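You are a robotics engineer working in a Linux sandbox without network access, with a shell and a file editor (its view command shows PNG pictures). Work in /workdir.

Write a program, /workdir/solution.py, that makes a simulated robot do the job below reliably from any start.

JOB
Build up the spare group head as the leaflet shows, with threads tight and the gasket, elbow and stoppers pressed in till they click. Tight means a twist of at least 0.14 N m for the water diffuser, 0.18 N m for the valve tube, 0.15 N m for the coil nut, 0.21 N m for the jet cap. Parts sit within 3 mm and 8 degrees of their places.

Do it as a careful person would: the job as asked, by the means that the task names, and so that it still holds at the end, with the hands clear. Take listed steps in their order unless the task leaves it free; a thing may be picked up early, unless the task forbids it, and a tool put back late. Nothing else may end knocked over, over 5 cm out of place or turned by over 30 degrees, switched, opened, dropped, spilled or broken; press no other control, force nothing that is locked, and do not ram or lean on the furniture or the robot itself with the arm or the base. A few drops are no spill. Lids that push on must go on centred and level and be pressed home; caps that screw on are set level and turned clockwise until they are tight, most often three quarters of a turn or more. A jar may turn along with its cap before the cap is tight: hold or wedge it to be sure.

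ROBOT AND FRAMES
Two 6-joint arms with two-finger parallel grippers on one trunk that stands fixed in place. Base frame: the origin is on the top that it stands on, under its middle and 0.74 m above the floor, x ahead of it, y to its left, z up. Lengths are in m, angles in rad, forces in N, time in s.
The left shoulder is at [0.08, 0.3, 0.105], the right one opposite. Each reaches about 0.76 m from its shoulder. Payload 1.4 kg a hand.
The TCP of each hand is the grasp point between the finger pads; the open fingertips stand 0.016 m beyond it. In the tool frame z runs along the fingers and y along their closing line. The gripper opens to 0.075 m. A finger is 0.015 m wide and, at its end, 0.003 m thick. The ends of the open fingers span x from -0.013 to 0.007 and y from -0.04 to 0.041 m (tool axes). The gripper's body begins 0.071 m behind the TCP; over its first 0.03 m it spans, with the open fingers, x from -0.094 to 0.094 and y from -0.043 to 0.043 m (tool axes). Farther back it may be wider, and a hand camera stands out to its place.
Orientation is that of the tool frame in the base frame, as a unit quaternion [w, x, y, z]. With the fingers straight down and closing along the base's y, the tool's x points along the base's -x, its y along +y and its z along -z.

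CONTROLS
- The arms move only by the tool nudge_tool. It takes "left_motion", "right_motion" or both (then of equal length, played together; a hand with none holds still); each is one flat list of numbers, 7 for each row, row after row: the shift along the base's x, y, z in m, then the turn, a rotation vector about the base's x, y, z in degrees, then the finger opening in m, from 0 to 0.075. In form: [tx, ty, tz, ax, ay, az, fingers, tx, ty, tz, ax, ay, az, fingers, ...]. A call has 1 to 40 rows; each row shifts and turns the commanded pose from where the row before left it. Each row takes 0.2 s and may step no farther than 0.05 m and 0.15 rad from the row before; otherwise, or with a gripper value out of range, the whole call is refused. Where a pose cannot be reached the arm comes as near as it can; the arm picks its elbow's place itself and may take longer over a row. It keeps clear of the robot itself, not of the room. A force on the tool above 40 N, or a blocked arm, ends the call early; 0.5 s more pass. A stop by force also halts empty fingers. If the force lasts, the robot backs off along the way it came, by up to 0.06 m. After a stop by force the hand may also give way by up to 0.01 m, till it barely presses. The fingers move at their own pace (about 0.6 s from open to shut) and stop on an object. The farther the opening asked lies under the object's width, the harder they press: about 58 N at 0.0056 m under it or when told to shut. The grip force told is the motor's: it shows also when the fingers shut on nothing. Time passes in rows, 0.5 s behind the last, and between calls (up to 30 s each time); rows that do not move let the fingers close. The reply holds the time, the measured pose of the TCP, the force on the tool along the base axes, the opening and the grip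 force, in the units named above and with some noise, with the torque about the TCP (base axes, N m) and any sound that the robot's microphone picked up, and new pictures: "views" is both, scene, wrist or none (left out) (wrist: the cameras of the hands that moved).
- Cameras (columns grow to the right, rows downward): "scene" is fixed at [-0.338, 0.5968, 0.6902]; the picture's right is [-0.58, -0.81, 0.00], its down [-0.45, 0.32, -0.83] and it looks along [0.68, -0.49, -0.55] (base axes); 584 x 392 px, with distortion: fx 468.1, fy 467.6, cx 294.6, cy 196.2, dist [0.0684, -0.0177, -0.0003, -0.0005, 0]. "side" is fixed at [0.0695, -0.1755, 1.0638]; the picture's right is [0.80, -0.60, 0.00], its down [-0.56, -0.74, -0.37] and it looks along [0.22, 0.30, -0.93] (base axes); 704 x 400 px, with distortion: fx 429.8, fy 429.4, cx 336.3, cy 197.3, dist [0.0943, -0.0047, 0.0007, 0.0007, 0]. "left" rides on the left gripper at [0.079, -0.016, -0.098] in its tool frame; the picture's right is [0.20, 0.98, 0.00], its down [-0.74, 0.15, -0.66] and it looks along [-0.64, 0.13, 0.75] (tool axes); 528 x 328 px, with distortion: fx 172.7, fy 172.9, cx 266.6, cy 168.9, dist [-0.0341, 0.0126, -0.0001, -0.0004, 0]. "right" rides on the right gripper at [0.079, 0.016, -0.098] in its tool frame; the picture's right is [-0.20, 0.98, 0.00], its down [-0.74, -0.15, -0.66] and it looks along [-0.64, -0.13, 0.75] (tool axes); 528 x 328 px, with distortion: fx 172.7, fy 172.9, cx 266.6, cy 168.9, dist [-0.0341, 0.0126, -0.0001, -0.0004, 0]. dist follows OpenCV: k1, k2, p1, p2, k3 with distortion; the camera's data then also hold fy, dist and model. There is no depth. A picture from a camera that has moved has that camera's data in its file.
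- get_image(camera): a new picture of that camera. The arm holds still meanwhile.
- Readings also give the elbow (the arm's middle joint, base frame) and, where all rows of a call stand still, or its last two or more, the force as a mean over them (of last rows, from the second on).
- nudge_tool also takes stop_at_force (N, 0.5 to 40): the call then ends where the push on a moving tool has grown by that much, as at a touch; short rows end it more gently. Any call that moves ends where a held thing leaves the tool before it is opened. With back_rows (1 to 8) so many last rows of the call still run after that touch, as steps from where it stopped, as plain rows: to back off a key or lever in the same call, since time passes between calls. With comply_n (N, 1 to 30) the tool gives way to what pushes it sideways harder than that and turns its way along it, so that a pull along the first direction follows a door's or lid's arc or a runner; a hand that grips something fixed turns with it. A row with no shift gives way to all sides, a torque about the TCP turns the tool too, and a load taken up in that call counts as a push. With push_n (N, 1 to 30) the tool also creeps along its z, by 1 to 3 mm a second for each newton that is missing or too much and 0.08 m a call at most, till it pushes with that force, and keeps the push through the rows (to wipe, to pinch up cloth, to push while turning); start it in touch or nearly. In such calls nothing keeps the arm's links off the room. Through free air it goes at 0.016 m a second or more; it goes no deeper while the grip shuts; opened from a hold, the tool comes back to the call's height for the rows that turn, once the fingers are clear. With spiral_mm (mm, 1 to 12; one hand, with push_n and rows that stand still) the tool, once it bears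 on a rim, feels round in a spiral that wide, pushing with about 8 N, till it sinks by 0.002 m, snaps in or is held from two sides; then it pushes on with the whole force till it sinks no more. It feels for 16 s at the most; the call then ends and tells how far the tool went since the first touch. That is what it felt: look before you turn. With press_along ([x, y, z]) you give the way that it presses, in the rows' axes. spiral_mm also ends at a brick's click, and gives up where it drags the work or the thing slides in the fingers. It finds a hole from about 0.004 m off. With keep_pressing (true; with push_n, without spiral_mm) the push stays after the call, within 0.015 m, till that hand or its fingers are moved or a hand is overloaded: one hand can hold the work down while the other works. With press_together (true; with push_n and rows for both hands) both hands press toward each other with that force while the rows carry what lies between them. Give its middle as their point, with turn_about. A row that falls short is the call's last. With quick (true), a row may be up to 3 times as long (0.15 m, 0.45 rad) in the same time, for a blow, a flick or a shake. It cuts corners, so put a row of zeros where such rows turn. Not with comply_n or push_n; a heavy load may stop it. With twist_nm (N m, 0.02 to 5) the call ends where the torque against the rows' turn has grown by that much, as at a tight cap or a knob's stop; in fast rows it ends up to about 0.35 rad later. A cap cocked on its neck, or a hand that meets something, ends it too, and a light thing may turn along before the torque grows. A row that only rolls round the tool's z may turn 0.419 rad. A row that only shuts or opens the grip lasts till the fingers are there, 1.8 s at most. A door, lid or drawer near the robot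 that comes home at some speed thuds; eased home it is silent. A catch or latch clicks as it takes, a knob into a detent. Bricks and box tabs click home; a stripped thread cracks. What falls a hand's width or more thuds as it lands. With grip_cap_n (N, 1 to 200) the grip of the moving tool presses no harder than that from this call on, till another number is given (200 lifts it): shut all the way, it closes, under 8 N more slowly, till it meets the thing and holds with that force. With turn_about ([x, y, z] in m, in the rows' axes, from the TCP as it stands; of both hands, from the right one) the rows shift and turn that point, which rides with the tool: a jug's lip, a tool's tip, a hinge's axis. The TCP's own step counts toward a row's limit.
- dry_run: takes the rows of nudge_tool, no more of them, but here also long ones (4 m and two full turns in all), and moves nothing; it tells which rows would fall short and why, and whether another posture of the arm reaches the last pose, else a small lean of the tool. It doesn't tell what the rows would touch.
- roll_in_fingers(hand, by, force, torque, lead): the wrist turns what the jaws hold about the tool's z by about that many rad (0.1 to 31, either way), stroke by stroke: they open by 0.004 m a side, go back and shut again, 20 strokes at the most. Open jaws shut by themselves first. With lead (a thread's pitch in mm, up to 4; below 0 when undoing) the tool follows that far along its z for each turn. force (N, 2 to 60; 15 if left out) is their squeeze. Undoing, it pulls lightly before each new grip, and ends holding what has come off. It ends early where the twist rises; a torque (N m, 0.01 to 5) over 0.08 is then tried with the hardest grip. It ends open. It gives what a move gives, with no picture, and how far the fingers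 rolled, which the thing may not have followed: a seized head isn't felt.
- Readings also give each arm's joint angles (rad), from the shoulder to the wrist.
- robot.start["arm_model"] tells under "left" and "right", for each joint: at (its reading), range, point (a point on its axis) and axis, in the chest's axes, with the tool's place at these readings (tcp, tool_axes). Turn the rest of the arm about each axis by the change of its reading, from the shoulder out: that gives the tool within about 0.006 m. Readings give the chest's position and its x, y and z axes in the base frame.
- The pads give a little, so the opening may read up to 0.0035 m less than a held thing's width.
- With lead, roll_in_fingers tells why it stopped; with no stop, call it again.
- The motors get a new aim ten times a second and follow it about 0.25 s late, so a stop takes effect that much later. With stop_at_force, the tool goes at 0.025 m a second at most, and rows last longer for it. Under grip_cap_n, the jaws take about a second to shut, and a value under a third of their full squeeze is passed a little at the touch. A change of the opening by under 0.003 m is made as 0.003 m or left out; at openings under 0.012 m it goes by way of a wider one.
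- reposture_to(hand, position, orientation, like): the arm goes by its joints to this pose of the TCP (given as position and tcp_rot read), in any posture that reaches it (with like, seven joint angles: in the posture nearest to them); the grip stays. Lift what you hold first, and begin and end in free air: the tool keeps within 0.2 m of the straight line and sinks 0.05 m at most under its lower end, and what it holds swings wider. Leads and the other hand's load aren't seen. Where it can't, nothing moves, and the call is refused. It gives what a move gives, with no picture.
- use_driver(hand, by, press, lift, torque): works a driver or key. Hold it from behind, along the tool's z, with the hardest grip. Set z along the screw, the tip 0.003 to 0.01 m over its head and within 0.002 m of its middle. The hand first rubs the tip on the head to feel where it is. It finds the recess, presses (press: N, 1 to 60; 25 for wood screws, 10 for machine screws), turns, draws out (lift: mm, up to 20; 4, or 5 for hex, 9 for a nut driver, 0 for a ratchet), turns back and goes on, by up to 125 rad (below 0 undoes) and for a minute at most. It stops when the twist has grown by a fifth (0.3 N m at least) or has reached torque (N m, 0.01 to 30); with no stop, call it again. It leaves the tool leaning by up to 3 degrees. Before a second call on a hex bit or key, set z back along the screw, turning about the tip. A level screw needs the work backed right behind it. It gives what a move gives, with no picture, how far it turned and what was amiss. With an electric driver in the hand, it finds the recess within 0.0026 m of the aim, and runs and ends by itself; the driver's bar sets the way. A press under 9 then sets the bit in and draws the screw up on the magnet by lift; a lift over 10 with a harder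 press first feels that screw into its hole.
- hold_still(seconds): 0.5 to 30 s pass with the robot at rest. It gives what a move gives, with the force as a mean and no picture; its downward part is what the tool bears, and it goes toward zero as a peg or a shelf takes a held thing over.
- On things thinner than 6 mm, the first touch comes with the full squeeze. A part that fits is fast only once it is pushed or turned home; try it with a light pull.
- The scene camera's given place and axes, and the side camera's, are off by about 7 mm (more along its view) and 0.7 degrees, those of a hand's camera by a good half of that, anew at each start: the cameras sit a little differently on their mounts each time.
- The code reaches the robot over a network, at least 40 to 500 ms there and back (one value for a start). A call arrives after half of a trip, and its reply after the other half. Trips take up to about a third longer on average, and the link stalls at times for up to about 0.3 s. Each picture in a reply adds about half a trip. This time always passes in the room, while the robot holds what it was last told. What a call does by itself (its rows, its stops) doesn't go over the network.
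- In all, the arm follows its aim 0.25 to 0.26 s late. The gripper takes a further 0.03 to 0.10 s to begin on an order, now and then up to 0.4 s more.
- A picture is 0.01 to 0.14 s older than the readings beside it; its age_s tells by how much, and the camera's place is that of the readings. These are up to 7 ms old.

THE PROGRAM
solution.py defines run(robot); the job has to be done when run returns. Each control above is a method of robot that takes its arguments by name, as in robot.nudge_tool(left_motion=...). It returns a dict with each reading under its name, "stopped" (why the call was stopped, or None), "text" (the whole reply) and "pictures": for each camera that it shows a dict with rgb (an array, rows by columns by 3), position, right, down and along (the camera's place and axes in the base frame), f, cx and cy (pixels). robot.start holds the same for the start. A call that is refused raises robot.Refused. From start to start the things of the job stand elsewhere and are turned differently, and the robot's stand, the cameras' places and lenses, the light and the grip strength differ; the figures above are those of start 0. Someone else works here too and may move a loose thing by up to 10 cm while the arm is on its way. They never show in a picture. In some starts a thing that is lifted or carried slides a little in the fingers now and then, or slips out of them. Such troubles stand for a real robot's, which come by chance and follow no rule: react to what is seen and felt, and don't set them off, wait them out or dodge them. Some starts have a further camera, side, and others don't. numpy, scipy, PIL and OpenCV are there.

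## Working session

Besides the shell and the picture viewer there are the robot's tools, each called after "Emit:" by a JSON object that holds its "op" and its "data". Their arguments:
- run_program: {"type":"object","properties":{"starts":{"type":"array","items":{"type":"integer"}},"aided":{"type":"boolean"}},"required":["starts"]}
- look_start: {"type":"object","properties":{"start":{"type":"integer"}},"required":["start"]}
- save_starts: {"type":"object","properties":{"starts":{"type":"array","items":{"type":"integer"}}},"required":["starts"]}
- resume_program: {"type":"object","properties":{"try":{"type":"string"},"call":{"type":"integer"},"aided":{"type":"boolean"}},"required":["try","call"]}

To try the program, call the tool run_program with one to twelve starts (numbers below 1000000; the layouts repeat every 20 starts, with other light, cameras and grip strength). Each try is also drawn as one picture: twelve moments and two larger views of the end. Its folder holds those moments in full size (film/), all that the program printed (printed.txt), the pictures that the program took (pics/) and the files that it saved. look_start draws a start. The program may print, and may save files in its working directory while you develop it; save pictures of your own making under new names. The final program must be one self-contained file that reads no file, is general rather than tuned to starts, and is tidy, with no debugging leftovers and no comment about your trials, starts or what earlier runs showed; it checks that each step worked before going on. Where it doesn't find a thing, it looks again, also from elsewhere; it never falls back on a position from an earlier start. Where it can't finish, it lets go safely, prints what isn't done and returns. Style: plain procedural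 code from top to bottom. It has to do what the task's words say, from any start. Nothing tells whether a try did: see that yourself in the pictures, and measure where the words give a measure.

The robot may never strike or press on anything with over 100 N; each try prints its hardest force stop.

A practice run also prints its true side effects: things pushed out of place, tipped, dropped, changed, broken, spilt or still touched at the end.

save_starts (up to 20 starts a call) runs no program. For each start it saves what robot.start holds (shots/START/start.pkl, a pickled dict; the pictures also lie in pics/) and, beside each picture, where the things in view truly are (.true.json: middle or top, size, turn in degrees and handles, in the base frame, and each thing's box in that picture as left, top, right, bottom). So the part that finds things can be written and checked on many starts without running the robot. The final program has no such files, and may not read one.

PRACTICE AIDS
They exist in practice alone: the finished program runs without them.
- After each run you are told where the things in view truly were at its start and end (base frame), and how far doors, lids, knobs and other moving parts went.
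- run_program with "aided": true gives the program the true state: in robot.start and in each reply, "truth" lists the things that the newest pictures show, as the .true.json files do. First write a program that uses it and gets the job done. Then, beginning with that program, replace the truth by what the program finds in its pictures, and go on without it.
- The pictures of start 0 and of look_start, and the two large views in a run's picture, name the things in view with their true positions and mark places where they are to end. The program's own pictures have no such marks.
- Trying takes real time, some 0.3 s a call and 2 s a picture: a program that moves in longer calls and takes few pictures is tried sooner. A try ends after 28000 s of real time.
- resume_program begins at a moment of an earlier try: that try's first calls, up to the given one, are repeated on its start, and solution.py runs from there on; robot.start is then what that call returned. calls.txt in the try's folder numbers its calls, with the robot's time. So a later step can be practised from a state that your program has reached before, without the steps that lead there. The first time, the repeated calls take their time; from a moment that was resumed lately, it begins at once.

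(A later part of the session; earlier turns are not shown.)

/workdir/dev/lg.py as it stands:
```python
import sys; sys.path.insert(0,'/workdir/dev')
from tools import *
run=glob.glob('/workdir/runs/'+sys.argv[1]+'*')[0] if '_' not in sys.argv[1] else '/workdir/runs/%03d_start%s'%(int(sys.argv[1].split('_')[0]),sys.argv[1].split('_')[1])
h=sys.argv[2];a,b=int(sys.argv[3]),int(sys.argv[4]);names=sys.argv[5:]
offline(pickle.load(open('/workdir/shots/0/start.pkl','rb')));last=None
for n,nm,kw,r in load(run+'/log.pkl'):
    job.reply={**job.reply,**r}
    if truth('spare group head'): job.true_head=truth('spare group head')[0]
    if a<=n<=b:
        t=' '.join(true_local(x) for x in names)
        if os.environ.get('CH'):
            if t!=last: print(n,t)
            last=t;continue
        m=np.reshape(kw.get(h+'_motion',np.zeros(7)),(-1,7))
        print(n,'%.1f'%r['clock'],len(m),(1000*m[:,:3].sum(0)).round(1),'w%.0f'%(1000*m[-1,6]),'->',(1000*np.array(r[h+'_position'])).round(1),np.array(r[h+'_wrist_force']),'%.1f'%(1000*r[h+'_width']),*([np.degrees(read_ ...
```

View /tmp/z.png

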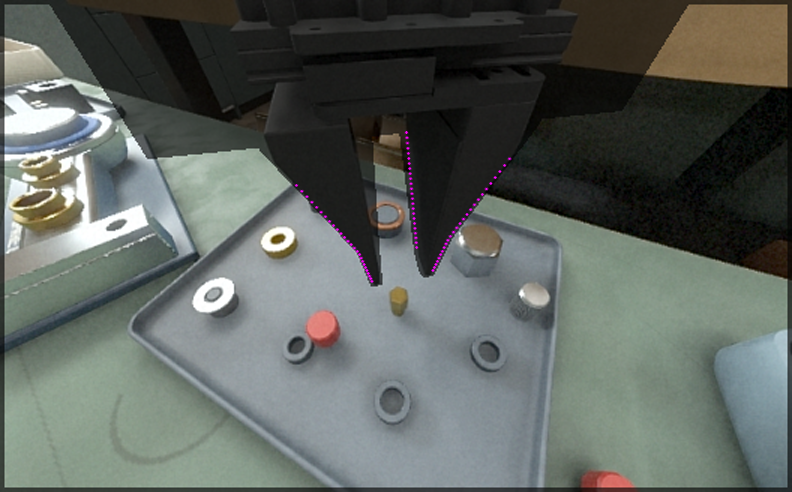

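```bash
cd /workdir; awk '/STEP red stopper/{c++} c==2{print}' runs/052_start63/notes.txt | grep -vE "  low [0-9]|^   obs|^    end" | cut -c1-175 | head -120
```

```text
STEP red stopper 769 clock 1477.3 23:46:47
 plan 769 right cost 56.6 lean 146 [ 158.71 -178.17   15.28]
  pick m0.43 n87 err [ 126.  -434.9  -36.6] yaw 89 tilt 179.9/0
  feel m0.38 n95 err [ 124.9 -434.   -35.9] yaw 89 tilt 179.9/0
  gripped 781 15.6 57.8 [-0.1 -0.8  1.1]
  low m0.32 n52 err [ 125.5 -434.   -35.9] yaw 89 tilt 179.9/0
  held [0.5 0. ]:0.34 m0.32 n51 err [ 125.1 -434.6   -6.1] yaw 89 tilt 179.4/0
  held [ 0. -5.]:0.36 m0.27 n51 err [  25.1 -195.7   -2.3] yaw 116 tilt 112.6/0
  open 791 20.0 <109.6 31.4 z37-57 y108 t0>
  candidate [ 160. -184.    9.] 0.69 <109.6 31.4 z37-57 y108 t0>
  found red stopper [ 150. -181.    9.] tilt 90 merit 0.69
 plan 795 left cost 33.5 lean 50 direct
  pick m0.49 n60 err [  19.4 -199.   -36.3] yaw -106 tilt 90.0/0
  feel m0.37 n64 err [  13.3 -197.7  -35.3] yaw -106 tilt 90.0/0
  feel m0.24 n59 err [  16.9 -199.6  -34.6] yaw -106 tilt 90.0/0
  feel m0.30 n58 err [  14.4 -197.9  -34.5] yaw -106 tilt 90.0/0
  gripped 824 15.2 58.2 [-2.3 -3.   0.1]
  low m0.24 n20 err [  13.5 -200.5  -34.4] yaw -106 tilt 90.0/0
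  held [-1.5 -0. ]:0.29 m0.28 n20 err [  14.5 -202.5   -3.1] yaw -106 tilt 89.7/0
  #826 nudge_tool: left hand out of reach, approached as far as the arm can: row 9 (row 9: the arm would meet the other arm; short by 0.004 m and 0.105 rad)
TROUBLE 826 the left arm fell short <109.6 31.4 z37-57 y108 t0>
  #828 nudge_tool: left hand out of reach, approached as far as the arm can: row 1 (row 1: the arm would meet the other arm; short by 0.008 m and 0.0 rad)
  #830 nudge_tool: left hand out of reach, approached as far as the arm can: row 1 (row 1: the arm would meet the other arm; short by 0.008 m and 0.0 rad)
  #832 nudge_tool: left hand out of reach, approached as far as the arm can: row 1 (row 1: the arm would meet the other arm; short by 0.008 m and 0.0 rad)
  #833 nudge_tool: left hand out of reach, approached as far as the arm can: row 1 (row 1: the arm would meet the other arm; short by 0.002 m and 0.105 rad)
TROUBLE 833 the left arm fell short <109.6 31.4 z37-57 y108 t0>
  #835 nudge_tool: left hand out of reach, approached as far as the arm can: row 1 (row 1: the arm would meet the other arm; short by 0.009 m and 0.0 rad)
  #837 nudge_tool: left hand out of reach, approached as far as the arm can: row 1 (row 1: the arm would meet the other arm; short by 0.008 m and 0.0 rad)
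  #839 nudge_tool: left hand out of reach, approached as far as the arm can: row 1 (row 1: the arm would meet the other arm; short by 0.008 m and 0.0 rad)
  held [0. 0.]:0.28 m0.28 n20 err [  24.  -220.4   -4.9] yaw -171 tilt 89.8/0
  open 849 20.0 <109.6 31.4 z37-57 y108 t0>
  candidate [ 169. -218.    9.] 0.66 <109.6 31.4 z37-57 y108 t0>
  found red stopper [ 166. -209.    9.] tilt 90 merit 0.66
 plan 854 left cost 29.9 lean 50 direct
  pick m0.54 n58 err [  36.3 -229.5  -38.2] yaw -162 tilt 90.0/0
  feel m0.46 n64 err [  34.1 -223.9  -36.8] yaw -162 tilt 90.0/0
  feel m0.21 n67 err [  28.  -211.9  -29. ] yaw -160 tilt 90.0/0
  feel m0.43 n56 err [  34.8 -224.   -36.2] yaw -160 tilt 90.0/0
  gripped 884 0.0 42.5 [-9.  16.  -1.3]
TROUBLE 884 the fingers missed the red stopper <109.6 31.4 z37-57 y108 t0>
  candidate [ 165. -206.   20.] 0.81 <109.6 31.4 z37-57 y108 t0>
  found red stopper [ 165. -206.   10.] tilt 180 merit 0.81
 plan 891 left cost 56.4 lean 140 [279.64 166.97  15.28]
  pick m0.25 n86 err [  37.2 -227.9  -36.4] yaw 89 tilt 179.9/0
  feel m0.15 n97 err [  36.1 -226.1  -34.8] yaw 89 tilt 179.9/0
  gripped 904 15.4 58.4 [ 0.4 -1.3  0.4]
  low m0.12 n41 err [  37.4 -227.6  -35. ] yaw 89 tilt 179.9/0
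  shut [-2.5 -0. ]:0.28 m0.19 n40 err [  37.  -226.7   -9.6] yaw 89 tilt 179.4/0
  held [-1.5 -0. ]:0.24 m0.19 n40 err [  37.  -226.7   -9.6] yaw 89 tilt 179.4/0
  held [  0.  -11.5]:0.15 m0.10 n40 err [148.7 154.1   0.1] yaw 93 tilt 112.5/0
  open 916 20.0 <109.6 31.4 z37-57 y108 t0>
  candidate [274. 182.   8.] 0.68 <109.6 31.4 z37-57 y108 t0>
  found red stopper [268. 190.   8.] tilt 90 merit 0.68
 plan 920 left cost 45.7 lean 100 [308.03 119.03   8.09]
  pick m0.41 n55 err [140.8 168.7 -40.2] yaw -148 tilt 90.1/0
  gripped 929 15.6 57.8 [-0.6 -0.  -0.4]
  low m0.38 n33 err [140.4 168.3 -40.5] yaw -148 tilt 90.2/0
  held [-0.5 -0. ]:0.35 m0.35 n33 err [140.5 168.1 -10. ] yaw -148 tilt 90.0/0
  held [0. 0.]:0.35 m0.35 n33 err [173.1 104.6  -5.2] yaw -127 tilt 90.7/0
  open 943 19.8 <109.6 31.4 z37-57 y108 t0>
  candidate [301. 128.  20.] 0.75 <109.6 31.4 z37-57 y108 t0>
  found red stopper [301. 128.  10.] tilt 180 merit 0.75
 plan 947 left cost 57.4 lean 140 [279.64 166.97  15.28]
  pick m0.17 n85 err [175.3 105.7 -37.8] yaw 89 tilt 180.0/0
  feel m0.14 n97 err [169.8 108.6 -35.6] yaw 89 tilt 180.0/0
  gripped 959 17.4 58.6 [ 4.6 -4.2  0.9]
  low m0.06 n55 err [174.4 103.5 -35.6] yaw 89 tilt 179.9/0
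  shut [4.5 0. ]:0.08 m0.08 n55 err [173.5 104.1  -7.2] yaw 89 tilt 179.4/0
  held [-1. -0.]:0.08 m0.08 n55 err [173.5 104.1  -7.2] yaw 89 tilt 179.4/0
  held [0. 0.]:0.11 m0.11 n39 err [149.2 153.9  -0.3] yaw 37 tilt 113.2/0
  open 970 20.0 <109.6 31.4 z37-57 y108 t0>
  candidate [272. 181.   8.] 0.71 <109.6 31.4 z37-57 y108 t0>
  found red stopper [266. 190.   8.] tilt 90 merit 0.71
 plan 974 right cost 43.6 lean 100 [308.05  94.07   8.39]
  pick m0.39 n83 err [138.2 167.4 -38.1] yaw -148 tilt 90.0/0
  feel m0.19 n104 err [139.1 158.4 -25.8] yaw -155 tilt 90.0/0
  gripped 984 0.0 41.5 [-0.1  1.2 11.3]
TROUBLE 984 the fingers missed the red stopper <109.6 31.4 z37-57 y108 t0>
  candidate [273. 182.   8.] 0.68 <109.6 31.4 z37-57 y108 t0>
  found red stopper [267. 190.   8.] tilt 90 merit 0.68
 plan 991 right cost 43.3 lean 100 [307.83  93.78   8.44]
  pick m0.38 n83 err [139.3 167.9 -38.7] yaw -150 tilt 90.0/0
  feel m0.47 n99 err [138.5 168.7 -38.6] yaw -148 tilt 90.0/0
  gripped 1005 15.6 57.9 [ 0.4  0.5 -2. ]
  low m0.36 n58 err [138.8 168.5 -38.6] yaw -148 tilt 90.1/0
  held [0. 0.]:0.35 m0.35 n58 err [138.8 168.7  -7. ] yaw -148 tilt 89.9/0
  held [0. 0.]:0.35 m0.35 n58 err [173.   79.7  -2.5] yaw -130 tilt 90.3/0
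  open 1016 20.0 <109.6 31.4 z37-57 y108 t0>
  candidate [310.  96.   7.] 0.69 <109.6 31.4 z37-57 y108 t0>
  found red stopper [302. 102.   7.] tilt 90 merit 0.69
 plan 1021 left cost 29.8 lean 50 direct
  pick m0.61 n57 err [176.9  80.1 -39.5] yaw -128 tilt 90.1/0
  feel m0.45 n64 err [170.5  83.2 -38.8] yaw -128 tilt 90.1/0
  feel m0.46 n62 err [170.2  82.6 -37.3] yaw -127 tilt 90.1/0
  gripped 1041 15.2 57.9 [-2.9 -2.8 -0.7]
  low m0.17 n21 err [168.9  80.9 -37.3] yaw -127 tilt 90.1/0
  shut [5. 0.]:0.29 m0.09 n21 err [166.7  82.9  -7.5] yaw -127 tilt 89.6/0
  held [2.5 0. ]:0.34 m0.26 n22 err [170.7  79.9  -7.5] yaw -127 tilt 89.6/0
  held [1. 0.]:0.27 m0.17 n22 err [11.3 61.8 24.9] yaw -68 tilt 0.5/0
  held [ 0.  -3.5]:0.25 m0.16 n22 err [10.2 62.6 14.1] yaw -68 tilt 1.3/0
  over 1049 <109.6 31.4 z37-57 y108 t0>
  held up 1054 [ 0.4 -0.2 11.2] lag 12.3 <109.6 31.4 z37-57 y108 t0>
  held up 1055 [-4.5 -1.8 10.9] lag 11.9 <109.6 31.4 z37-57 y108 t0>
  held up 1056 [-6.5 -2.4 10.7] lag 11.7 <109.6 31.4 z37-57 y108 t0>
  held up 1057 [-5.1 -2.2  6.8] lag 7.8 <109.6 31.4 z37-57 y108 t0>
  held up 1058 [-5.2 -2.2  6.8] lag 7.8 <109.6 31.4 z37-57 y108 t0>
  held up 1059 [-5.4 -2.3  6.9] lag 7.9 <109.6 31.4 z37-57 y108 t0>
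  held up 1060 [-5.6 -2.1  6.8] lag 7.8 <109.6 31.4 z37-57 y108 t0>
  held up 1061 [-6. -2.  7.] lag 8.0 <109.6 31.4 z37-57 y108 t0>
  held up 1062 [-6.3 -2.2  6.8] lag 7.8 <109.6 31.4 z37-57 y108 t0>
  held up 1063 [-6.4 -1.9  6.6] lag 7.6 <109.6 31.4 z37-57 y108 t0>
  held up 1064 [-3.8  0.6  4.3] lag 5.3 <109.6 31.4 z37-57 y108 t0>
  push 1065 [ 0.9 -0.4  3.5] [ 2.4  3.3 10.1] <109.6 31.4 z37-57 y108 t0>
  push 1066 [ 1.  -0.7  3.1] [ 5.7  2.6 11.9] <109.6 31.4 z37-57 y108 t0>
  push 1067 [ 0.3 -0.7  1.9] [ 6.7  4.5 14.4] <109.6 31.4 z37-57 y108 t0>
  push 1068 [-0.1 -1.   1.4] [ 8.3  6.  16.6] <109.6 31.4 z37-57 y108 t0>
  push 1069 [-0.2 -0.9  1.4] [ 8.   5.4 18.2] <109.6 31.4 z37-57 y108 t0>
  push 1070 [-0.2 -1.1  1. ] [10.   6.5 19.9] <109.6 31.4 z37-57 y108 t0>
  push 1071 [-0.5 -0.9  0.6] [11.5  6.5 21.8] <109.6 31.4 z37-57 y108 t0>
  push 1072 [-0.3 -1.1  0.1] [12.9  7.3 25.2] <109.6 31.4 z37-57 y108 t0>
```

```bash
cd /workdir; J=1 python dev/lg.py 052_63 left 822 828 2>&1 | cut -c1-150; J=1 python dev/lg.py 052_63 right 815 826 2>&1 | cut -c1-150
```

```text
822 1593.1 2 [ 1.6  2.2 -4. ] w29 -> [ 133.1 -189.1   34.8] [-0.4 -1.3  4. ] 29.2 [ 89.  35.  85.  37. 128.  70.]  
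823 1594.3 2 [0. 0. 0.] w29 -> [ 132.7 -189.2   35. ] [-0.6 -1.1  2.3] 29.2 [ 90.  35.  85.  37. 128.  70.]  
824 1597.1 8 [0. 0. 0.] w0 -> [ 132.8 -189.1   34.9] [-0.9 -0.1  1.9] 15.2 [ 90.  35.  85.  37. 128.  71.]  
825 1599.5 7 [ 0.1 -3.4 41.5] w0 -> [ 133.9 -190.3   66.3] [ 0.4 -0.7 -0.8] 15.2 [ 89.  34.  79.  44. 128.  70.]  
826 1603.7 40 [ -7.8 302.   30.3] w0 -> [ 127.6 -194.1   94.9] [ 0.  -0.1 -0.5] 15.2 [ 86.  40.  59.  60. 112.  41.]  left hand out of reach, approach
827 1605.5 5 [ 0. -0. -0.] w0 -> [ 127.6 -194.1   95. ] [-0.2  1.   0.3] 15.2 [ 86.  40.  59.  60. 112.  41.]  
828 1606.5 3 [-0.   0.8 25.1] w0 -> [ 127.6 -194.1   95. ] [ 0.8  0.4 -0.2] 15.2 [ 86.  40.  59.  60. 112.  41.]  left hand out of reach, approached a
815 1585.2 1 [0. 0. 0.] w0 -> [ 229.8 -472.5  175.3] [-0.4  0.5 -0.5] 75.0 [-44.  -7.  99.  76.  91.  -1.]  
816 1586.2 1 [0. 0. 0.] w0 -> [ 229.8 -472.6  175.3] [ 0.2 -0.1 -0.2] 75.0 [-44.  -7.  99.  76.  91.  -1.]  
817 1587.2 1 [0. 0. 0.] w0 -> [ 229.8 -472.6  175.3] [-1.3 -0.1  0.3] 75.0 [-44.  -7.  99.  76.  91.  -1.]  
818 1588.2 1 [0. 0. 0.] w0 -> [ 229.8 -472.6  175.3] [-0.4  0.2  0.3] 75.0 [-44.  -7.  99.  76.  91.  -1.]  
819 1589.4 1 [0. 0. 0.] w0 -> [ 229.8 -472.6  175.3] [-0.3  0.  -0.5] 75.0 [-44.  -7.  99.  76.  91.  -1.]  
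820 1590.7 1 [0. 0. 0.] w0 -> [ 229.8 -472.6  175.3] [-0.3  0.2 -0.1] 75.0 [-44.  -7.  99.  76.  91.  -1.]  
821 1591.8 1 [0. 0. 0.] w0 -> [ 229.8 -472.6  175.4] [-0.3  1.3 -1. ] 75.0 [-44.  -7.  99.  76.  91.  -1.]  
822 1593.1 1 [0. 0. 0.] w0 -> [ 229.8 -472.6  175.4] [ 0.   0.2 -0.9] 75.0 [-44.  -7.  99.  76.  91.  -1.]  
823 1594.3 1 [0. 0. 0.] w0 -> [ 229.8 -472.6  175.4] [-0.2 -0.2  0.4] 75.0 [-44.  -7.  99.  76.  91.  -1.]  
824 1597.1 1 [0. 0. 0.] w0 -> [ 229.9 -472.6  175.4] [-0.5  0.8 -0.3] 75.0 [-44.  -7.  99.  76.  91.  -1.]  
825 1599.5 1 [0. 0. 0.] w0 -> [ 229.9 -472.6  175.4] [ 0.1 -0.5 -0.9] 75.0 [-44.  -7.  99.  76.  91.  -1.]  
826 1603.7 1 [0. 0. 0.] w0 -> [ 229.9 -472.6  175.4] [-0.1  0.2  0.2] 75.0 [-44.  -7.  99.  76.  91.  -1.]  left hand out of reach, approached as far 
```

```bash
cd /workdir; awk '/STEP red stopper/{c++} c==2{print}' runs/052_start63/notes.txt | grep -vE "  low [0-9]|^   obs|^    end" | cut -c1-135 | sed -n '121,200p' | sed 's/<109.6 31.4 z37-57 y108 t0>//'; ls runs/052_start63/dbg_*stopper*
```

```text
  push 1073 [-1.8 -0.5 -0.6] [11.8  8.2 24.3] 
  push 1074 [-2.2 -1.1 -1.1] [12.6  7.6 24.9] 
  push 1075 [-2.4 -1.2 -1.6] [14.8  8.2 27.7] 
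  push 1076 [-3.3 -1.2 -2.5] [14.4 11.3 30.2] 
  #1077 nudge_tool: stopped in row 3 (left hand): the force on the tool passed its limit at 41 N (the readings are from after the stop)
TROUBLE 1077 stopped in row 3 (left hand): the force on the tool passed its limit at 41 N (the readings are from after the stop); the c
  held [1.5 0. ]:0.13 m0.05 n22 err [11.6 62.5 23.1] yaw -68 tilt 0.4/0
  held [1.5 0. ]:0.12 m0.07 n22 err [11.9 62.1 15.5] yaw -69 tilt 0.5/0
  over 1086 
  held up 1090 [-0.4 -0.4  2.5] lag 8.5 
  push 1091 [-0.1 -0.1  2.1] [2.  1.6 5.9] 
  push 1092 [-0.2 -0.2  1.5] [3.  1.3 6.9] 
  push 1093 [-0.4 -0.3  1. ] [4.6 2.2 9.1] 
  push 1094 [-0.6 -0.7  0.1] [ 4.4  3.6 11.2] 
  push 1095 [-0.4 -0.7 -0.2] [ 4.5  3.7 12.8] 
  push 1096 [-0.7 -1.  -0.6] [ 5.   4.2 14.4] 
  push 1097 [-1.2 -1.4 -1.3] [ 7.2  4.5 16.5] 
  push 1098 [-2.2 -1.9 -1.7] [ 6.5  4.5 17.8] 
  push 1099 [-2.1 -2.  -2. ] [ 7.6  6.5 18.7] 
  push 1100 [-2.1 -1.8 -2.5] [ 9.6  8.9 22.5] 
  push 1101 [-2.8 -1.5 -2.8] [10.8  6.9 23.9] 
  push 1102 [-3.3 -1.3 -3.4] [12.4 10.1 25. ] 
  push 1103 [-3.4 -1.3 -3.8] [12.6 10.2 27.4] 
  push 1104 [-3.3 -1.6 -4.4] [12.7 10.7 28.3] 
  push 1105 [-4.  -1.3 -4.7] [14.8 13.1 30.6] 
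  #1106 nudge_tool: stopped in row 3 (left hand): the force on the tool passed its limit at 42 N (the readings are from after the stop)
TROUBLE 1106 stopped in row 3 (left hand): the force on the tool passed its limit at 42 N (the readings are from after the stop); the c
  held [ 0.  -2.5]:0.08 m0.06 n22 err [173.2  80.9  -5.6] yaw -130 tilt 90.7/0
  open 1117 20.0 
  candidate [305.  99.  19.] 0.88 
  found red stopper [305.  99.   9.] tilt 180 merit 0.88
 plan 1121 left cost 59.8 lean 140 [254.64 166.97  15.28]
  pick m0.38 n84 err [178.6  76.5 -37.2] yaw 89 tilt 179.9/0
  feel m0.27 n97 err [174.1  80.2 -35.5] yaw 89 tilt 179.9/0
  feel m0.30 n93 err [173.7  80.8 -35.1] yaw 89 tilt 179.9/0
  gripped 1141 15.2 58.0 [-0.5  0.7 -0.5]
  low m0.21 n38 err [173.9  80.7 -34.9] yaw 89 tilt 179.9/0
  held [1.5 0. ]:0.22 m0.19 n38 err [174.   80.   -2.7] yaw 89 tilt 179.8/0
  held [ 0.  -3.5]:0.33 m0.25 n38 err [122.6 155.3  -3. ] yaw 46 tilt 113.2/0
  open 1150 20.0 
  candidate [249. 161.   8.] 0.66 
  found red stopper [244. 169.   8.] tilt 90 merit 0.66
 plan 1154 left cost 34.1 lean 55 direct
  pick m0.58 n60 err [118.2 147.5 -39.5] yaw -153 tilt 90.0/0
  feel m0.44 n65 err [114.9 151.3 -37. ] yaw -153 tilt 90.0/0
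  feel m0.47 n63 err [115.5 152.4 -36.9] yaw -152 tilt 90.0/0
  gripped 1172 15.2 58.0 [-0.9  3.1  0.1]
  low m0.25 n20 err [116.4 152.8 -37. ] yaw -152 tilt 90.1/0
  held [1.5 0. ]:0.32 m0.29 n20 err [116.9 152.8  -4.2] yaw -152 tilt 90.0/0
  held [-1. -0.]:0.24 m0.23 n20 err [11.  62.  24.6] yaw -79 tilt 0.3/0
  held [-1. -0.]:0.30 m0.22 n20 err [10.1 62.8 12.5] yaw -78 tilt 0.7/0
  over 1180 
  held up 1186 [-0.6 -0.  10.2] lag 5.6 
  held up 1187 [-1.2 -0.6 10.1] lag 5.5 
  held up 1190 [ 0.9 -0.2  4. ] lag 7.4 
  held up 1191 [ 0.5 -0.1  3.8] lag 7.2 
  push 1192 [ 0.4 -0.2  3.2] [4.7 5.1 9.9] 
  push 1193 [ 0.5 -0.4  2.7] [ 7.3  3.9 12.4] 
  push 1194 [ 0.2 -0.6  2.5] [ 5.7  3.9 13.3] 
  push 1195 [ 0.2 -0.7  2.2] [ 8.1  5.  16.2] 
  push 1196 [ 0.1 -0.5  1.5] [ 7.4  4.5 16.6] 
  push 1197 [ 0.  -0.6  1.1] [ 9.6  5.1 18.8] 
  push 1198 [ 0.2 -0.5  0.2] [ 9.3  5.3 19.5] 
  #1199 nudge_tool: heard: snap
  push 1199 [ 0.6 -0.1 -1. ] [11.8  6.9 20.7] 
  open 1201 8.0 
DONE red stopper 
END 1202 2505.1 []
runs/052_start63/dbg_1201_red_stopper.png
runs/052_start63/dbg_769_red_stopper.png
```

```bash
cd /workdir; awk "/STEP flow jet/{f=1;print;next} /^STEP/{f=0} f" runs/052_start56/notes.txt | grep -vE "  low [0-9]|^   obs|^    end" | cut -c1-140 | head -90
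```

```text
STEP flow jet 155 clock 342.6 23:20:23
 plan 155 right cost 39.2 lean 90 [151.43  10.91   5.19]
  pick m0.16 n71 err [-6.8 -7.  -0. ] yaw -75 tilt 90.0/90
TROUBLE 158 the flow jet is not where it was <-365.6 262.4 z-3-14 y-144 t90>
  candidate [ 359. -382.    5.] 0.48 <-365.6 262.4 z-3-14 y-144 t90>
  candidate [ 357. -381.    5.] 0.47 <-365.6 262.4 z-3-14 y-144 t90>
  candidate [ 359. -382.    5.] 0.46 <-365.6 262.4 z-3-14 y-144 t90>
  candidate [ 358. -382.    5.] 0.50 <-365.6 262.4 z-3-14 y-144 t90>
  candidate [ 358. -382.    5.] 0.48 <-365.6 262.4 z-3-14 y-144 t90>
  candidate [ 358. -382.    4.] 0.49 <-365.6 262.4 z-3-14 y-144 t90>
  candidate [ 358. -381.    5.] 0.52 <-365.6 262.4 z-3-14 y-144 t90>
  candidate [ 360. -381.    5.] 0.47 <-365.6 262.4 z-3-14 y-144 t90>
  candidate [ 361. -381.    5.] 0.45 <-365.6 262.4 z-3-14 y-144 t90>
  found flow jet [ 358. -392.    5.] tilt 90 merit 0.52
 plan 215 right cost 39.9 lean 90 [ 149.67 -161.      4.97]
  pick m0.32 n78 err [-4.7 -7.3 -0.9] yaw -89 tilt 90.0/90
  feel m0.29 n99 err [-4.8 -8.7 -2.9] yaw -90 tilt 90.0/90
  gripped 227 10.2 33.8 [-0.4  0.3 -4.3]
  low m0.25 n50 err [-5.2 -8.6 -3.1] yaw -94 tilt 90.3/90
  held [ 0. -0.]:0.29 m0.29 n50 err [ -4.8 -10.2  -2.3] yaw -93 tilt 90.3/90
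  held [0. 0.]:0.28 m0.28 n50 err [-1.7 -1.4  0.1] yaw -93 tilt 90.2/90
  open 239 20.0 <-53.1 211.8 z-2-14 y41 t90>
  candidate [ 147. -164.    5.] 0.50 <-53.1 211.8 z-2-14 y41 t90>
  candidate [ 147. -134.    5.] 0.41 <-53.1 211.8 z-2-14 y41 t90>
  candidate [ 156. -161.    5.] 0.39 <-53.1 211.8 z-2-14 y41 t90>
  candidate [ 148. -162.    6.] 0.55 <-53.1 211.8 z-2-14 y41 t90>
  candidate [ 148. -163.    5.] 0.54 <-53.1 211.8 z-2-14 y41 t90>
  candidate [ 148. -163.    5.] 0.59 <-53.1 211.8 z-2-14 y41 t90>
  found flow jet [ 148. -152.    5.] tilt 90 merit 0.59
 plan 262 right cost 28.1 lean 55 direct
  pick m0.19 n68 err [-3.7 -1.5 -1.3] yaw -92 tilt 90.0/90
  feel m0.24 n93 err [-4.8 -1.7  3.6] yaw -92 tilt 90.0/90
  gripped 272 10.2 33.1 [-1.8 -5.2  2.8]
  low m0.09 n38 err [-5.1  4.4  3.6] yaw -93 tilt 90.0/91
  shut [-5. -0.]:0.23 m0.03 n38 err [-4.   3.9  4.1] yaw -93 tilt 90.4/91
  held [2. 0.]:0.09 m0.03 n38 err [-4.   3.9  4.1] yaw -93 tilt 90.4/91
  held [ 0.  -5.5]:0.13 m0.06 n38 err [-3.1 -6.   8.7] yaw -124 tilt 0.1/5
  held [ 0. -5.]:0.12 m0.04 n35 err [-0.3 -3.9  7.6] yaw -124 tilt 0.7/4
  over 280 <64.7 -0.4 z49-72 y54 t4>
  held up 282 [-0.5  0.9 14.2] lag 5.2 <65.9 -2.0 z48-71 y54 t4>
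  held up 285 [-0.   0.4  6.1] lag 5.2 <64.7 -0.4 z40-64 y56 t8>
  held up 286 [0.5 1.4 6.2] lag 5.3 <64.5 -1.8 z40-64 y60 t12>
  held up 287 [0.1 1.  6.1] lag 5.2 <64.7 -0.4 z40-64 y64 t11>
  held up 289 [-0.1  1.3  5.5] lag 8.6 <64.7 -0.4 z40-64 y65 t10>
  held up 290 [0.2 1.5 5.2] lag 8.3 <64.7 -0.4 z40-64 y65 t10>
  held up 291 [0.4 1.9 5. ] lag 8.1 <63.9 -1.0 z40-64 y66 t11>
  held up 292 [0.8 0.7 4.7] lag 7.8 <63.9 -1.0 z40-63 y66 t5>
  held up 293 [0.7 0.8 4.5] lag 7.6 <64.7 -0.4 z40-63 y66 t4>
TROUBLE 294 the flow jet does not go on <64.7 -0.4 z40-63 y66 t3>
  held [ 0.  -4.5]:0.19 m0.12 n35 err [ 0.  -0.6  5.1] yaw -137 tilt 0.2/4
  held [2. 0.]:0.10 m0.09 n35 err [ 0.9 -0.4  5.1] yaw -137 tilt 0.6/3
  over 303 <63.5 2.6 z52-75 y66 t3>
  held up 307 [0.4 1.  7.1] lag 6.2 <64.0 0.4 z43-66 y66 t3>
  held up 309 [-0.   1.3  5.2] lag 8.4 <64.0 0.4 z41-63 y66 t2>
  held up 310 [0.3 1.4 5.1] lag 8.2 <64.7 -0.4 z41-63 y66 t2>
  held up 311 [-0.1  1.2  5.3] lag 8.4 <64.0 0.4 z41-63 y66 t2>
  held up 312 [0.4 1.1 5.2] lag 8.3 <64.0 0.4 z41-63 y65 t2>
  held up 313 [0.5 1.4 5.1] lag 8.2 <64.0 0.4 z40-63 y65 t2>
  held up 314 [ 3.5  5.4 11.3] lag 14.5 <63.6 -3.8 z47-72 y64 t13>
  held up 315 [ 3.2  3.7 10.2] lag 13.4 <62.3 -2.3 z47-72 y64 t12>
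TROUBLE 316 the flow jet does not go on <63.7 -2.4 z47-71 y64 t10>
  held [-1.5 -0. ]:0.24 m0.11 n35 err [-3.4  0.6 -0.1] yaw -81 tilt 88.9/101
  open 327 20.0 <-56.9 216.4 z-2-13 y51 t90>
  candidate [ 151. -169.    5.] 0.48 <-56.9 216.4 z-2-13 y51 t90>
  candidate [ 143. -168.    5.] 0.39 <-56.9 216.4 z-2-13 y51 t90>
  candidate [ 146. -149.    5.] 0.39 <-56.9 216.4 z-2-13 y51 t90>
  candidate [ 151. -169.    5.] 0.47 <-56.9 216.4 z-2-13 y51 t90>
  candidate [ 151. -169.    5.] 0.51 <-56.9 216.4 z-2-13 y51 t90>
  candidate [ 150. -169.    5.] 0.60 <-56.9 216.4 z-2-13 y51 t90>
  found flow jet [ 148. -158.    5.] tilt 90 merit 0.60
 plan 350 right cost 29.6 lean 60 direct
  pick m0.25 n76 err [-3.7 -0.9 -1.2] yaw -89 tilt 90.0/90
  feel m0.24 n96 err [-3.6 -1.9  2.1] yaw -89 tilt 90.0/90
  gripped 362 10.1 33.1 [-1.  -3.9  1.4]
  low m-0.09 n53 err [-5.2  1.7  2. ] yaw -87 tilt 89.9/91
  shut [-3.5 -0. ]:0.22 m-0.12 n53 err [-5.3  1.9  2.3] yaw -87 tilt 89.5/90
  held [3.5 0. ]:0.03 m-0.12 n53 err [-5.3  1.9  2.3] yaw -87 tilt 89.5/90
  held [ 0.  -3.5]:0.20 m-0.02 n53 err [-0.2 -1.5  5.5] yaw -102 tilt 0.3/3
  held [ 0.  -3.5]:0.20 m-0.03 n53 err [-0.3 -0.9  4.8] yaw -102 tilt 1.1/3
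  over 370 <64.2 1.8 z52-74 y31 t3>
  held up 375 [-0.2  1.3  4.1] lag 7.3 <64.7 -0.4 z41-63 y31 t3>
  held up 376 [0.3 2.8 3.8] lag 7.1 <63.9 -1.0 z40-64 y32 t8>
  held up 377 [0.4 2.5 3.6] lag 6.9 <64.7 -0.4 z40-63 y33 t6>
  held up 378 [-0.1  2.6  3.6] lag 6.9 <64.7 -0.4 z40-63 y33 t5>
  open 380 0.9 <64.7 -0.4 z40-63 y33 t3>
  open 385 8.0 <63.3 -0.2 z40-62 y32 t0>
  hue [0.51]
  insp 0 m0.14 n0 err [-1.8 -0.8 -0. ] yaw -103 tilt 0.0/0
  inspect [ 0.02  0.07  0.14  0.05  0.1   0.1   0.07  0.09  0.11  0.11  0.06  0.01 -0.04 -0.02] <63.3 -0.2 z40-62 y32 t0>
  hue [0.77]
```

```bash
cd /workdir; ls runs/052_start56/dbg_*jet.png; python - <<'EOF'
import cv2,glob
im=cv2.imread(glob.glob('/workdir/runs/052_start56/dbg_*flow_jet.png')[0]);print(im.shape);cv2.imwrite('/tmp/z.png',cv2.resize(im[:780],None,fx=0.8,fy=0.8,interpolation=cv2.INTER_AREA))
EOF
```

```text
runs/052_start56/dbg_389_flow_jet.png
(1032, 2064, 3)
```

View /tmp/z.png

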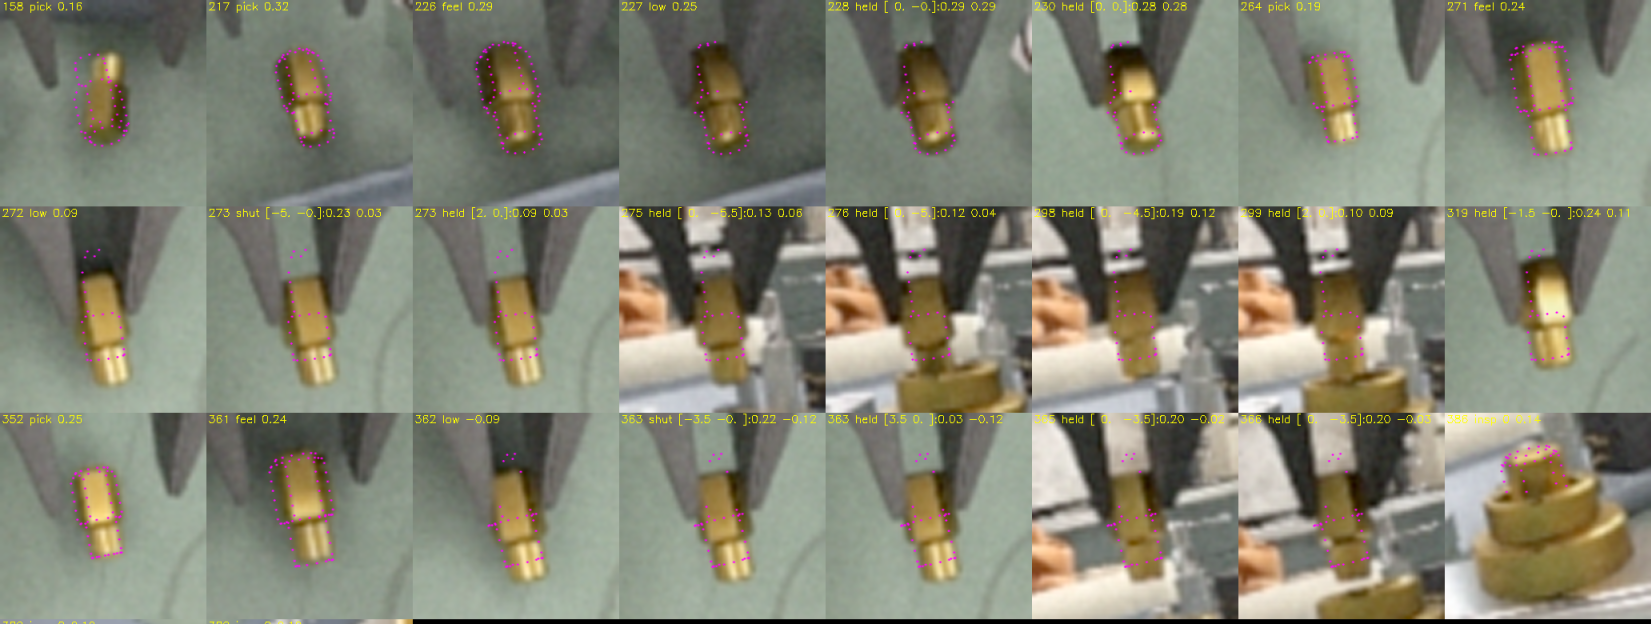

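```bash
cd /workdir; st(){ echo "=== $1 $2"; awk "/STEP $2/{f=1;print;next} /^STEP/{f=0} f" runs/052_start$1/notes.txt | grep -vE "  low [0-9]|^   obs|^    end|^  push|^  stroke" | cut -c1-150 | head -$3; }; st 44 "blue gasket" 14; st 59 "blue gasket" 10; st 56 "copper ring" 14; st 60 "valve seal" 30; st 60 "valve plunger" 10; st 63 "copper ring" 24
```

```text
=== 44 blue gasket
STEP blue gasket 117 clock 238.3 23:17:24
 plan 117 left cost 0.4 lean 0 direct
  pick m0.69 n230 err [21.5 -6.2 -1.1] yaw -81 tilt 0.4/0
  gripped 127 0.0 9.2 [-0.   0.8  2.6]
TROUBLE 127 the fingers missed the blue gasket <174.4 343.2 z6-15 y65 t0>
  candidate [370. 459.   5.] 1.11 <174.4 343.2 z6-15 y65 t0>
  found blue gasket [370. 459.   9.] tilt 0 merit 1.11
 plan 133 left cost 0.3 lean 0 direct
  pick m0.68 n230 err [21.7 -5.7 -1. ] yaw -81 tilt 0.2/0
  gripped 143 6.3 46.0 [0.8 0.4 0.4]
  low m0.71 n241 err [22.4 -5.9 -2. ] yaw -82 tilt 0.5/0
  held [0. 0.]:0.70 m0.70 n241 err [22.6 -6.8 -2.1] yaw -82 tilt 0.2/0
  held [0. 0.]:0.67 m0.67 n241 err [ 7.7 -3.8  0.5] yaw -82 tilt 0.4/1
  held [0. 0.]:0.69 m0.69 n241 err [ 8.1 -4.   0.4] yaw -82 tilt 0.3/1
=== 59 blue gasket
STEP blue gasket 112 clock 246.7 23:19:03
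 plan 112 left cost 0.4 lean 0 direct
  pick m0.06 n229 err [59.4 13.8 -0.3] yaw 87 tilt 0.5/0
TROUBLE 114 the blue gasket is not where it was <122.0 -311.7 z6-15 y124 t0>
  candidate [275. 417.   5.] 0.99 <122.0 -311.7 z6-15 y124 t0>
  found blue gasket [275. 417.   9.] tilt 0 merit 0.99
 plan 123 left cost 0.0 lean 0 direct
  pick m0.71 n234 err [-4.3  0.6 -0.5] yaw 87 tilt 0.1/0
  gripped 129 6.9 33.5 [-1.  -1.2 -1.2]
  low m0.62 n245 err [-3.7  0.2 -0.9] yaw 89 tilt 0.7/0
=== 56 copper ring
STEP copper ring 417 clock 1363.1 23:38:52
 plan 417 right cost 4.5 lean 0 direct
  pick m0.59 n108 err [-0.4 -5.6 -1.2] yaw 90 tilt 0.1/0
  gripped 427 0.0 28.8 [-0.3 -0.5  1.4]
TROUBLE 427 the fingers missed the copper ring <-263.7 142.9 z18-20 y130 t0>
 plan 430 right cost 6.9 lean 0 direct
  pick m0.63 n108 err [-1.8 -5.3 -1.7] yaw 89 tilt 0.1/0
  gripped 440 28.6 21.2 [ 1.  -0.5  1.4]
  low m0.38 n98 err [-1.9 -4.2 -2.9] yaw 90 tilt 0.2/0
  held [-0.5 -0. ]:0.50 m0.45 n98 err [-1.5 -5.5 -1.7] yaw 90 tilt 0.2/0
  held [-0.5 -0. ]:0.42 m0.40 n98 err [-0.9 -3.2  1.7] yaw 90 tilt 0.2/1
  held [-0.5 -0. ]:0.36 m0.35 n100 err [-0.2 -2.4  1.9] yaw 90 tilt 0.4/1
  over 448 <62.5 -0.9 z74-77 y170 t1>
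  held up 453 [-0.1  0.3 17.3] lag 4.3 <61.8 -0.1 z66-69 y169 t1>
=== 60 valve seal
STEP valve seal 314 clock 691.7 23:25:53
 plan 314 left cost 0.0 lean 0 direct
  pick m0.72 n106 err [3.2 3.7 0. ] yaw 90 tilt 0.0/0
  gripped 325 26.3 57.6 [0.5 0.1 0.4]
  low m0.59 n99 err [ 3.4  3.6 -0.1] yaw 90 tilt 0.1/0
  held [0. 0.]:0.34 m0.34 n99 err [2.7 4.2 0. ] yaw 90 tilt 0.1/0
  held [0. 0.]:0.40 m0.40 n99 err [2.8 1.4 1. ] yaw 90 tilt 0.4/1
  held [0. 0.]:0.45 m0.45 n99 err [2.7 2.  1.1] yaw 90 tilt 0.5/1
  over 333 <7.6 1.0 z58-62 y1 t1>
  held up 334 [-0.1 -1.3 13.1] lag 4.9 <6.9 2.2 z60-64 y1 t1>
  held up 335 [-0.2 -0.1 12.4] lag 4.2 <6.3 0.3 z59-63 y0 t1>
  held up 336 [-0.6 -0.5 12.6] lag 4.4 <7.6 1.0 z60-63 y0 t1>
  held up 337 [-1.  -0.2 12.6] lag 4.4 <8.2 -0.3 z60-63 y1 t1>
  held up 338 [ 0.3 -1.  14.2] lag 6.0 <6.9 2.2 z61-65 y1 t1>
  held up 339 [-0.3 -0.3 14.8] lag 6.6 <7.6 1.0 z62-66 y1 t1>
  held up 340 [-0.1 -0.9 13.5] lag 5.3 <7.6 1.0 z61-64 y1 t1>
  held up 341 [ 0.5 -1.2 14.3] lag 6.1 <6.9 2.2 z62-65 y1 t1>
TROUBLE 342 the valve seal does not go on <5.6 1.5 z61-65 y1 t1>
  held [0. 0.]:0.40 m0.40 n99 err [2.5 1.7 1.3] yaw 89 tilt 0.8/2
  held [0. 0.]:0.51 m0.51 n99 err [2.7 2.5 0.8] yaw 89 tilt 0.3/1
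  over 348 <7.6 1.0 z58-61 y1 t1>
  held up 351 [ 0.2 -0.4  8.3] lag 5.1 <6.6 1.2 z56-59 y1 t1>
  held up 353 [-1.6 -0.4  7.1] lag 6.4 <8.5 0.7 z55-58 y1 t1>
  held up 354 [-1.2 -0.1  6.1] lag 5.4 <8.5 0.7 z54-57 y1 t1>
  held up 355 [-0.9 -0.1  5.5] lag 4.8 <8.5 0.7 z53-57 y2 t1>
  tilts [ 0.22  0.12  0.11  0.15  0.19  0.22  0.37  0.45  0.37  0.25  0.23  0.26  0.1  -0.   -0.01] <8.5 0.7 z48-52 y2 t1>
  open 364 7.9 <8.5 0.7 z48-52 y2 t1>
  centre 372 0 26.3 <8.5 0.7 z48-52 y2 t1>
  centre 377 90 27.7 <8.5 0.7 z48-52 y3 t1>
  centred <8.5 0.7 z48-52 y3 t1>
=== 60 valve plunger
STEP valve plunger 396 clock 862.9 23:30:30
 plan 396 left cost 0.0 lean 0 direct
  pick m0.18 n48 err [-4.3 -0.3 -0.3] yaw -43 tilt 0.1/0
TROUBLE 398 the valve plunger is not where it was <-145.5 -427.5 z0-28 y-153 t0>
  candidate [302. 509.  -0.] 0.65 <-145.5 -427.5 z0-28 y-153 t0>
  found valve plunger [302. 509.  14.] tilt 0 merit 0.65
 plan 404 left cost 0.0 lean 0 direct
  pick m0.13 n54 err [ 4.6  6.5 -0.2] yaw -43 tilt 0.1/0
  gripped 414 9.7 37.0 [0.1 0.  0.3]
  low m0.02 n29 err [ 4.9  6.7 -0.2] yaw -43 tilt 0.1/1
=== 63 copper ring
STEP copper ring 201 clock 439.5 23:22:07
 plan 201 right cost 3.3 lean 0 direct
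  pick m0.62 n115 err [-7.3 -2.6 -0.2] yaw 90 tilt 0.1/0
  gripped 211 28.4 22.0 [0.1 0.1 0.4]
  low m0.37 n105 err [-8.  -1.6 -0.1] yaw 90 tilt 0.2/0
  held [0.5 0. ]:0.58 m0.56 n105 err [-7.1 -1.   0.4] yaw 90 tilt 0.4/0
  held [0.5 0. ]:0.51 m0.45 n105 err [-7.7 -0.9  1.6] yaw 90 tilt 0.1/0
  held [0.5 0. ]:0.50 m0.47 n105 err [-8.3 -1.7  1.8] yaw 90 tilt 0.3/0
  over 219 <64.2 -1.3 z71-73 y50 t0>
  held up 228 [-0.3  0.   6.9] lag 4.6 <63.2 -1.6 z50-61 y47 t13>
  tilts [ 0.16  0.15  0.33  0.34  0.37  0.28  0.21  0.26  0.31  0.34  0.27  0.14 -0.03 -0.12 -0.06] <63.2 -1.6 z50-61 y47 t13>
TROUBLE 229 the copper ring has tipped in the fingers <63.2 -1.6 z50-61 y47 t13>
  held [3.5 0. ]:0.27 m0.18 n106 err [-8.7 -2.8  2.9] yaw 100 tilt 0.5/39
  open 239 20.0 <37.9 163.2 z0-2 y33 t0>
  candidate [ 148. -129.    0.] 0.98 <37.9 163.2 z0-2 y33 t0>
  found copper ring [ 148. -129.    1.] tilt 0 merit 0.98
 plan 243 left cost 6.0 lean 0 direct
  pick m0.51 n113 err [-9.9 -1.7  0.6] yaw 164 tilt 0.0/0
  feel m0.59 n137 err [-10.8  -0.5   2.6] yaw 164 tilt 0.0/0
  feel m0.56 n135 err [-10.5  -1.1   2.6] yaw 164 tilt 0.0/0
  gripped 265 28.8 20.7 [-1.7  0.3  1. ]
  low m0.55 n111 err [-9.5 -1.1  2.8] yaw 163 tilt 0.2/0
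  held [0. 0.]:0.57 m0.57 n111 err [-8.5 -1.2  3.3] yaw 163 tilt 0.5/0
  held [0. 0.]:0.51 m0.51 n111 err [-6.7  0.4  1.8] yaw 164 tilt 0.2/1
```

```bash
cd /workdir; st(){ echo "=== $1 $2"; awk "/STEP $2/{f=1;print;next} /^STEP/{f=0} f" runs/052_start$1/notes.txt | grep -vE "  low [0-9]|^   obs|^    end|^  push|^  stroke" | cut -c1-150 | head -$3; }; st 57 "jet cap" 62; for r in 044 045 046 049 052; do for d in runs/${r}_*; do grep -h -E "^DONE (solenoid|drain)" $d/notes.txt | grep -o "y-\?[0-9]*" | tr '\n' ' '; grep "  tighten" $d/notes.txt | tail -1 | grep -o "z6[0-9]-9[0-9] y-\?[0-9]*" | tr '\n' ' '; echo -n "| "; done; echo; done
```

```text
=== 57 jet cap
STEP jet cap 307 clock 560.0 23:19:48
 plan 307 right cost 1.3 lean 0 direct
  pick m0.37 n108 err [-18.4 -18.4  -0.9] yaw 119 tilt 0.1/0
  gripped 317 27.9 36.3 [ 0.3 -0.4 -0.3]
  low m0.36 n79 err [-18.9 -17.   -1.1] yaw 117 tilt 0.3/0
  held [ 0. -2.]:0.39 m0.32 n79 err [-18.8 -16.9   1.3] yaw 117 tilt 0.8/2
  #319 nudge_tool: stopped in row 3 (right hand): the held thing left the tool; the commanded pose is now the measured one
TROUBLE 319 stopped in row 3 (right hand): the held thing left the tool; the commanded pose is now the measured one <129.0 -480.0 z0-26 y-85 t0>
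  candidate [ 336. -503.    0.] 0.51 <129.0 -480.0 z0-26 y-85 t0>
  candidate [ 336. -503.    0.] 0.50 <129.0 -480.0 z0-26 y-85 t0>
  candidate [ 325. -496.   14.] 0.37 <129.0 -480.0 z0-26 y-85 t0>
  candidate [ 336. -503.    0.] 0.52 <129.0 -480.0 z0-26 y-85 t0>
  candidate [ 336. -503.    0.] 0.54 <129.0 -480.0 z0-26 y-85 t0>
  candidate [ 336. -502.    1.] 0.53 <129.0 -480.0 z0-26 y-85 t0>
  candidate [ 336. -503.    0.] 0.54 <129.0 -480.0 z0-26 y-85 t0>
  candidate [ 329. -488.   15.] 0.29 <129.0 -480.0 z0-26 y-85 t0>
  candidate [ 140. -729.   15.] 0.25 <129.0 -480.0 z0-26 y-85 t0>
  found jet cap [ 336. -503.   13.] tilt 0 merit 0.54
 plan 369 right cost 1.6 lean 0 direct
  pick m0.39 n109 err [-18.5 -17.3  -0.3] yaw 57 tilt 0.1/0
  gripped 379 28.2 36.2 [-0.6 -0.1  0.1]
  low m0.39 n79 err [-19.4 -17.7  -0.3] yaw 58 tilt 0.3/0
  held [ 0. -0.]:0.46 m0.46 n79 err [-18.6 -17.9  -0.6] yaw 58 tilt 0.8/1
  held [0.5 0. ]:0.43 m0.41 n79 err [  5.9 -12.2   1.3] yaw 58 tilt 0.4/2
  held [0.5 0. ]:0.39 m0.39 n79 err [  6.  -12.6   1.7] yaw 58 tilt 0.6/1
  over 387 <64.0 0.0 z71-98 y80 t2>
  held up 393 [-2.5 -0.6  2.5] lag 7.6 <61.0 -1.0 z55-83 y79 t3>
  open 395 8.1 <-10.0 -140.0 z0-32 y177 t166>
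TROUBLE 400 the fingers missed the jet cap <-6.0 -136.0 z0-26 y-176 t180>
  hue [0.]
  inspect [0. 0. 0. 0. 0. 0. 0. 0. 0. 0. 0. 0. 0. 0.] <-6.0 -136.0 z0-26 y-176 t180>
  hue [0.37]
  insp 2 m0.09 n0 err [ 75.3 124.9  52.4] yaw 174 tilt 0.0/180
  insp 2 m0.09 n0 err [ 75.3 124.9  52.4] yaw 174 tilt 0.0/180
  inspect [ 0.04  0.04  0.04  0.08  0.09  0.08  0.07  0.06  0.04  0.03  0.02  0.01  0.   -0.01] <-6.0 -136.0 z0-26 y-176 t180>
  elsewhere 0.21 [(array([ 216., -150.,   26.]), np.float64(0.38))]
TROUBLE 405 the jet cap has fallen off <-6.0 -136.0 z0-26 y-176 t180>
  candidate [ 217. -152.   26.] 0.62 <-6.0 -136.0 z0-26 y-176 t180>
  found jet cap [ 217. -152.   13.] tilt 180 merit 0.62
 plan 411 right cost 48.3 lean 152 [ 187.85 -150.     21.78]
  pick m0.33 n131 err [ -3.  -11.3  -0.1] yaw 177 tilt 179.9/180
  gripped 420 28.2 36.6 [ 0.9  0.8 -0.1]
  low m0.26 n108 err [ -3.1 -10.3   0. ] yaw 178 tilt 179.7/180
  held [0. 0.]:0.19 m0.19 n108 err [-2.6 -9.7 -0.5] yaw 178 tilt 179.5/180
  held [0. 0.]:0.32 m0.32 n108 err [-3.7 -7.2  1.4] yaw -141 tilt 112.7/113
  open 430 20.1 <-27.0 -127.0 z0-29 y156 t90>
  candidate [ 183. -142.   14.] 0.54 <-27.0 -127.0 z0-29 y-178 t90>
  candidate [ 209. -142.   14.] 0.46 <-27.0 -127.0 z0-29 y-178 t90>
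  candidate [ 182. -141.   14.] 0.45 <-27.0 -127.0 z0-29 y-178 t90>
  candidate [ 183. -141.   13.] 0.49 <-27.0 -127.0 z0-29 y-178 t90>
  candidate [ 184. -142.   14.] 0.41 <-27.0 -127.0 z0-29 y-178 t90>
  candidate [ 183. -143.   14.] 0.42 <-27.0 -127.0 z0-29 y-178 t90>
  candidate [ 182. -141.   13.] 0.47 <-27.0 -127.0 z0-29 y-178 t90>
  candidate [ 182. -142.   14.] 0.49 <-27.0 -127.0 z0-29 y-178 t90>
  candidate [ 182. -142.   15.] 0.49 <-27.0 -127.0 z0-29 y-178 t90>
  found jet cap [ 196. -142.   14.] tilt 90 merit 0.54
 plan 485 right cost 28.1 lean 50 direct
  pick m0.38 n96 err [ -1.7 -10.2   0.8] yaw 177 tilt 89.9/90
  gripped 494 32.1 36.4 [-0.1 -0.1 -1.2]
  low m0.45 n92 err [ -2.3 -10.4   1.4] yaw -93 tilt 89.9/90
  held [0. 0.]:0.47 m0.47 n92 err [-2.1 -9.4  1. ] yaw -29 tilt 89.3/89
  held [ 0. -2.]:0.35 m0.18 n92 err [  1.3 -14.8   2.3] yaw -1 tilt 0.1/1
| 
y6 y-1 z61-97 y-5 | y6 y-2 z61-97 y-5 | y6 y-1 z61-97 y-4 | y6 y1 z61-97 y-3 | y6 y1 z61-97 y-7 | y5 y0 z61-97 y-7 | 
y6 y0 z61-97 y-1 | y7 y-1 z61-97 y-3 | | y8 y1 z61-97 y-3 | | y6 y4 z61-97 y-2 | 
y6 y-1 z61-97 y-5 | | y7 y0 z61-97 y-2 | y4 | y5 y1 z61-97 y-2 | y5 y2 z61-97 y-3 | y5 y-1 z61-97 y-4 | 
y5 y-7 z61-97 y-7 | | y5 y3 z61-97 y-3 | y4 y2 z61-97 y-7 | y4 y0 z61-97 y-4 | y6 y1 z61-97 y-4 | y6 y1 z61-97 y-3 | y5 y1 z61-97 y-4 | 
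```

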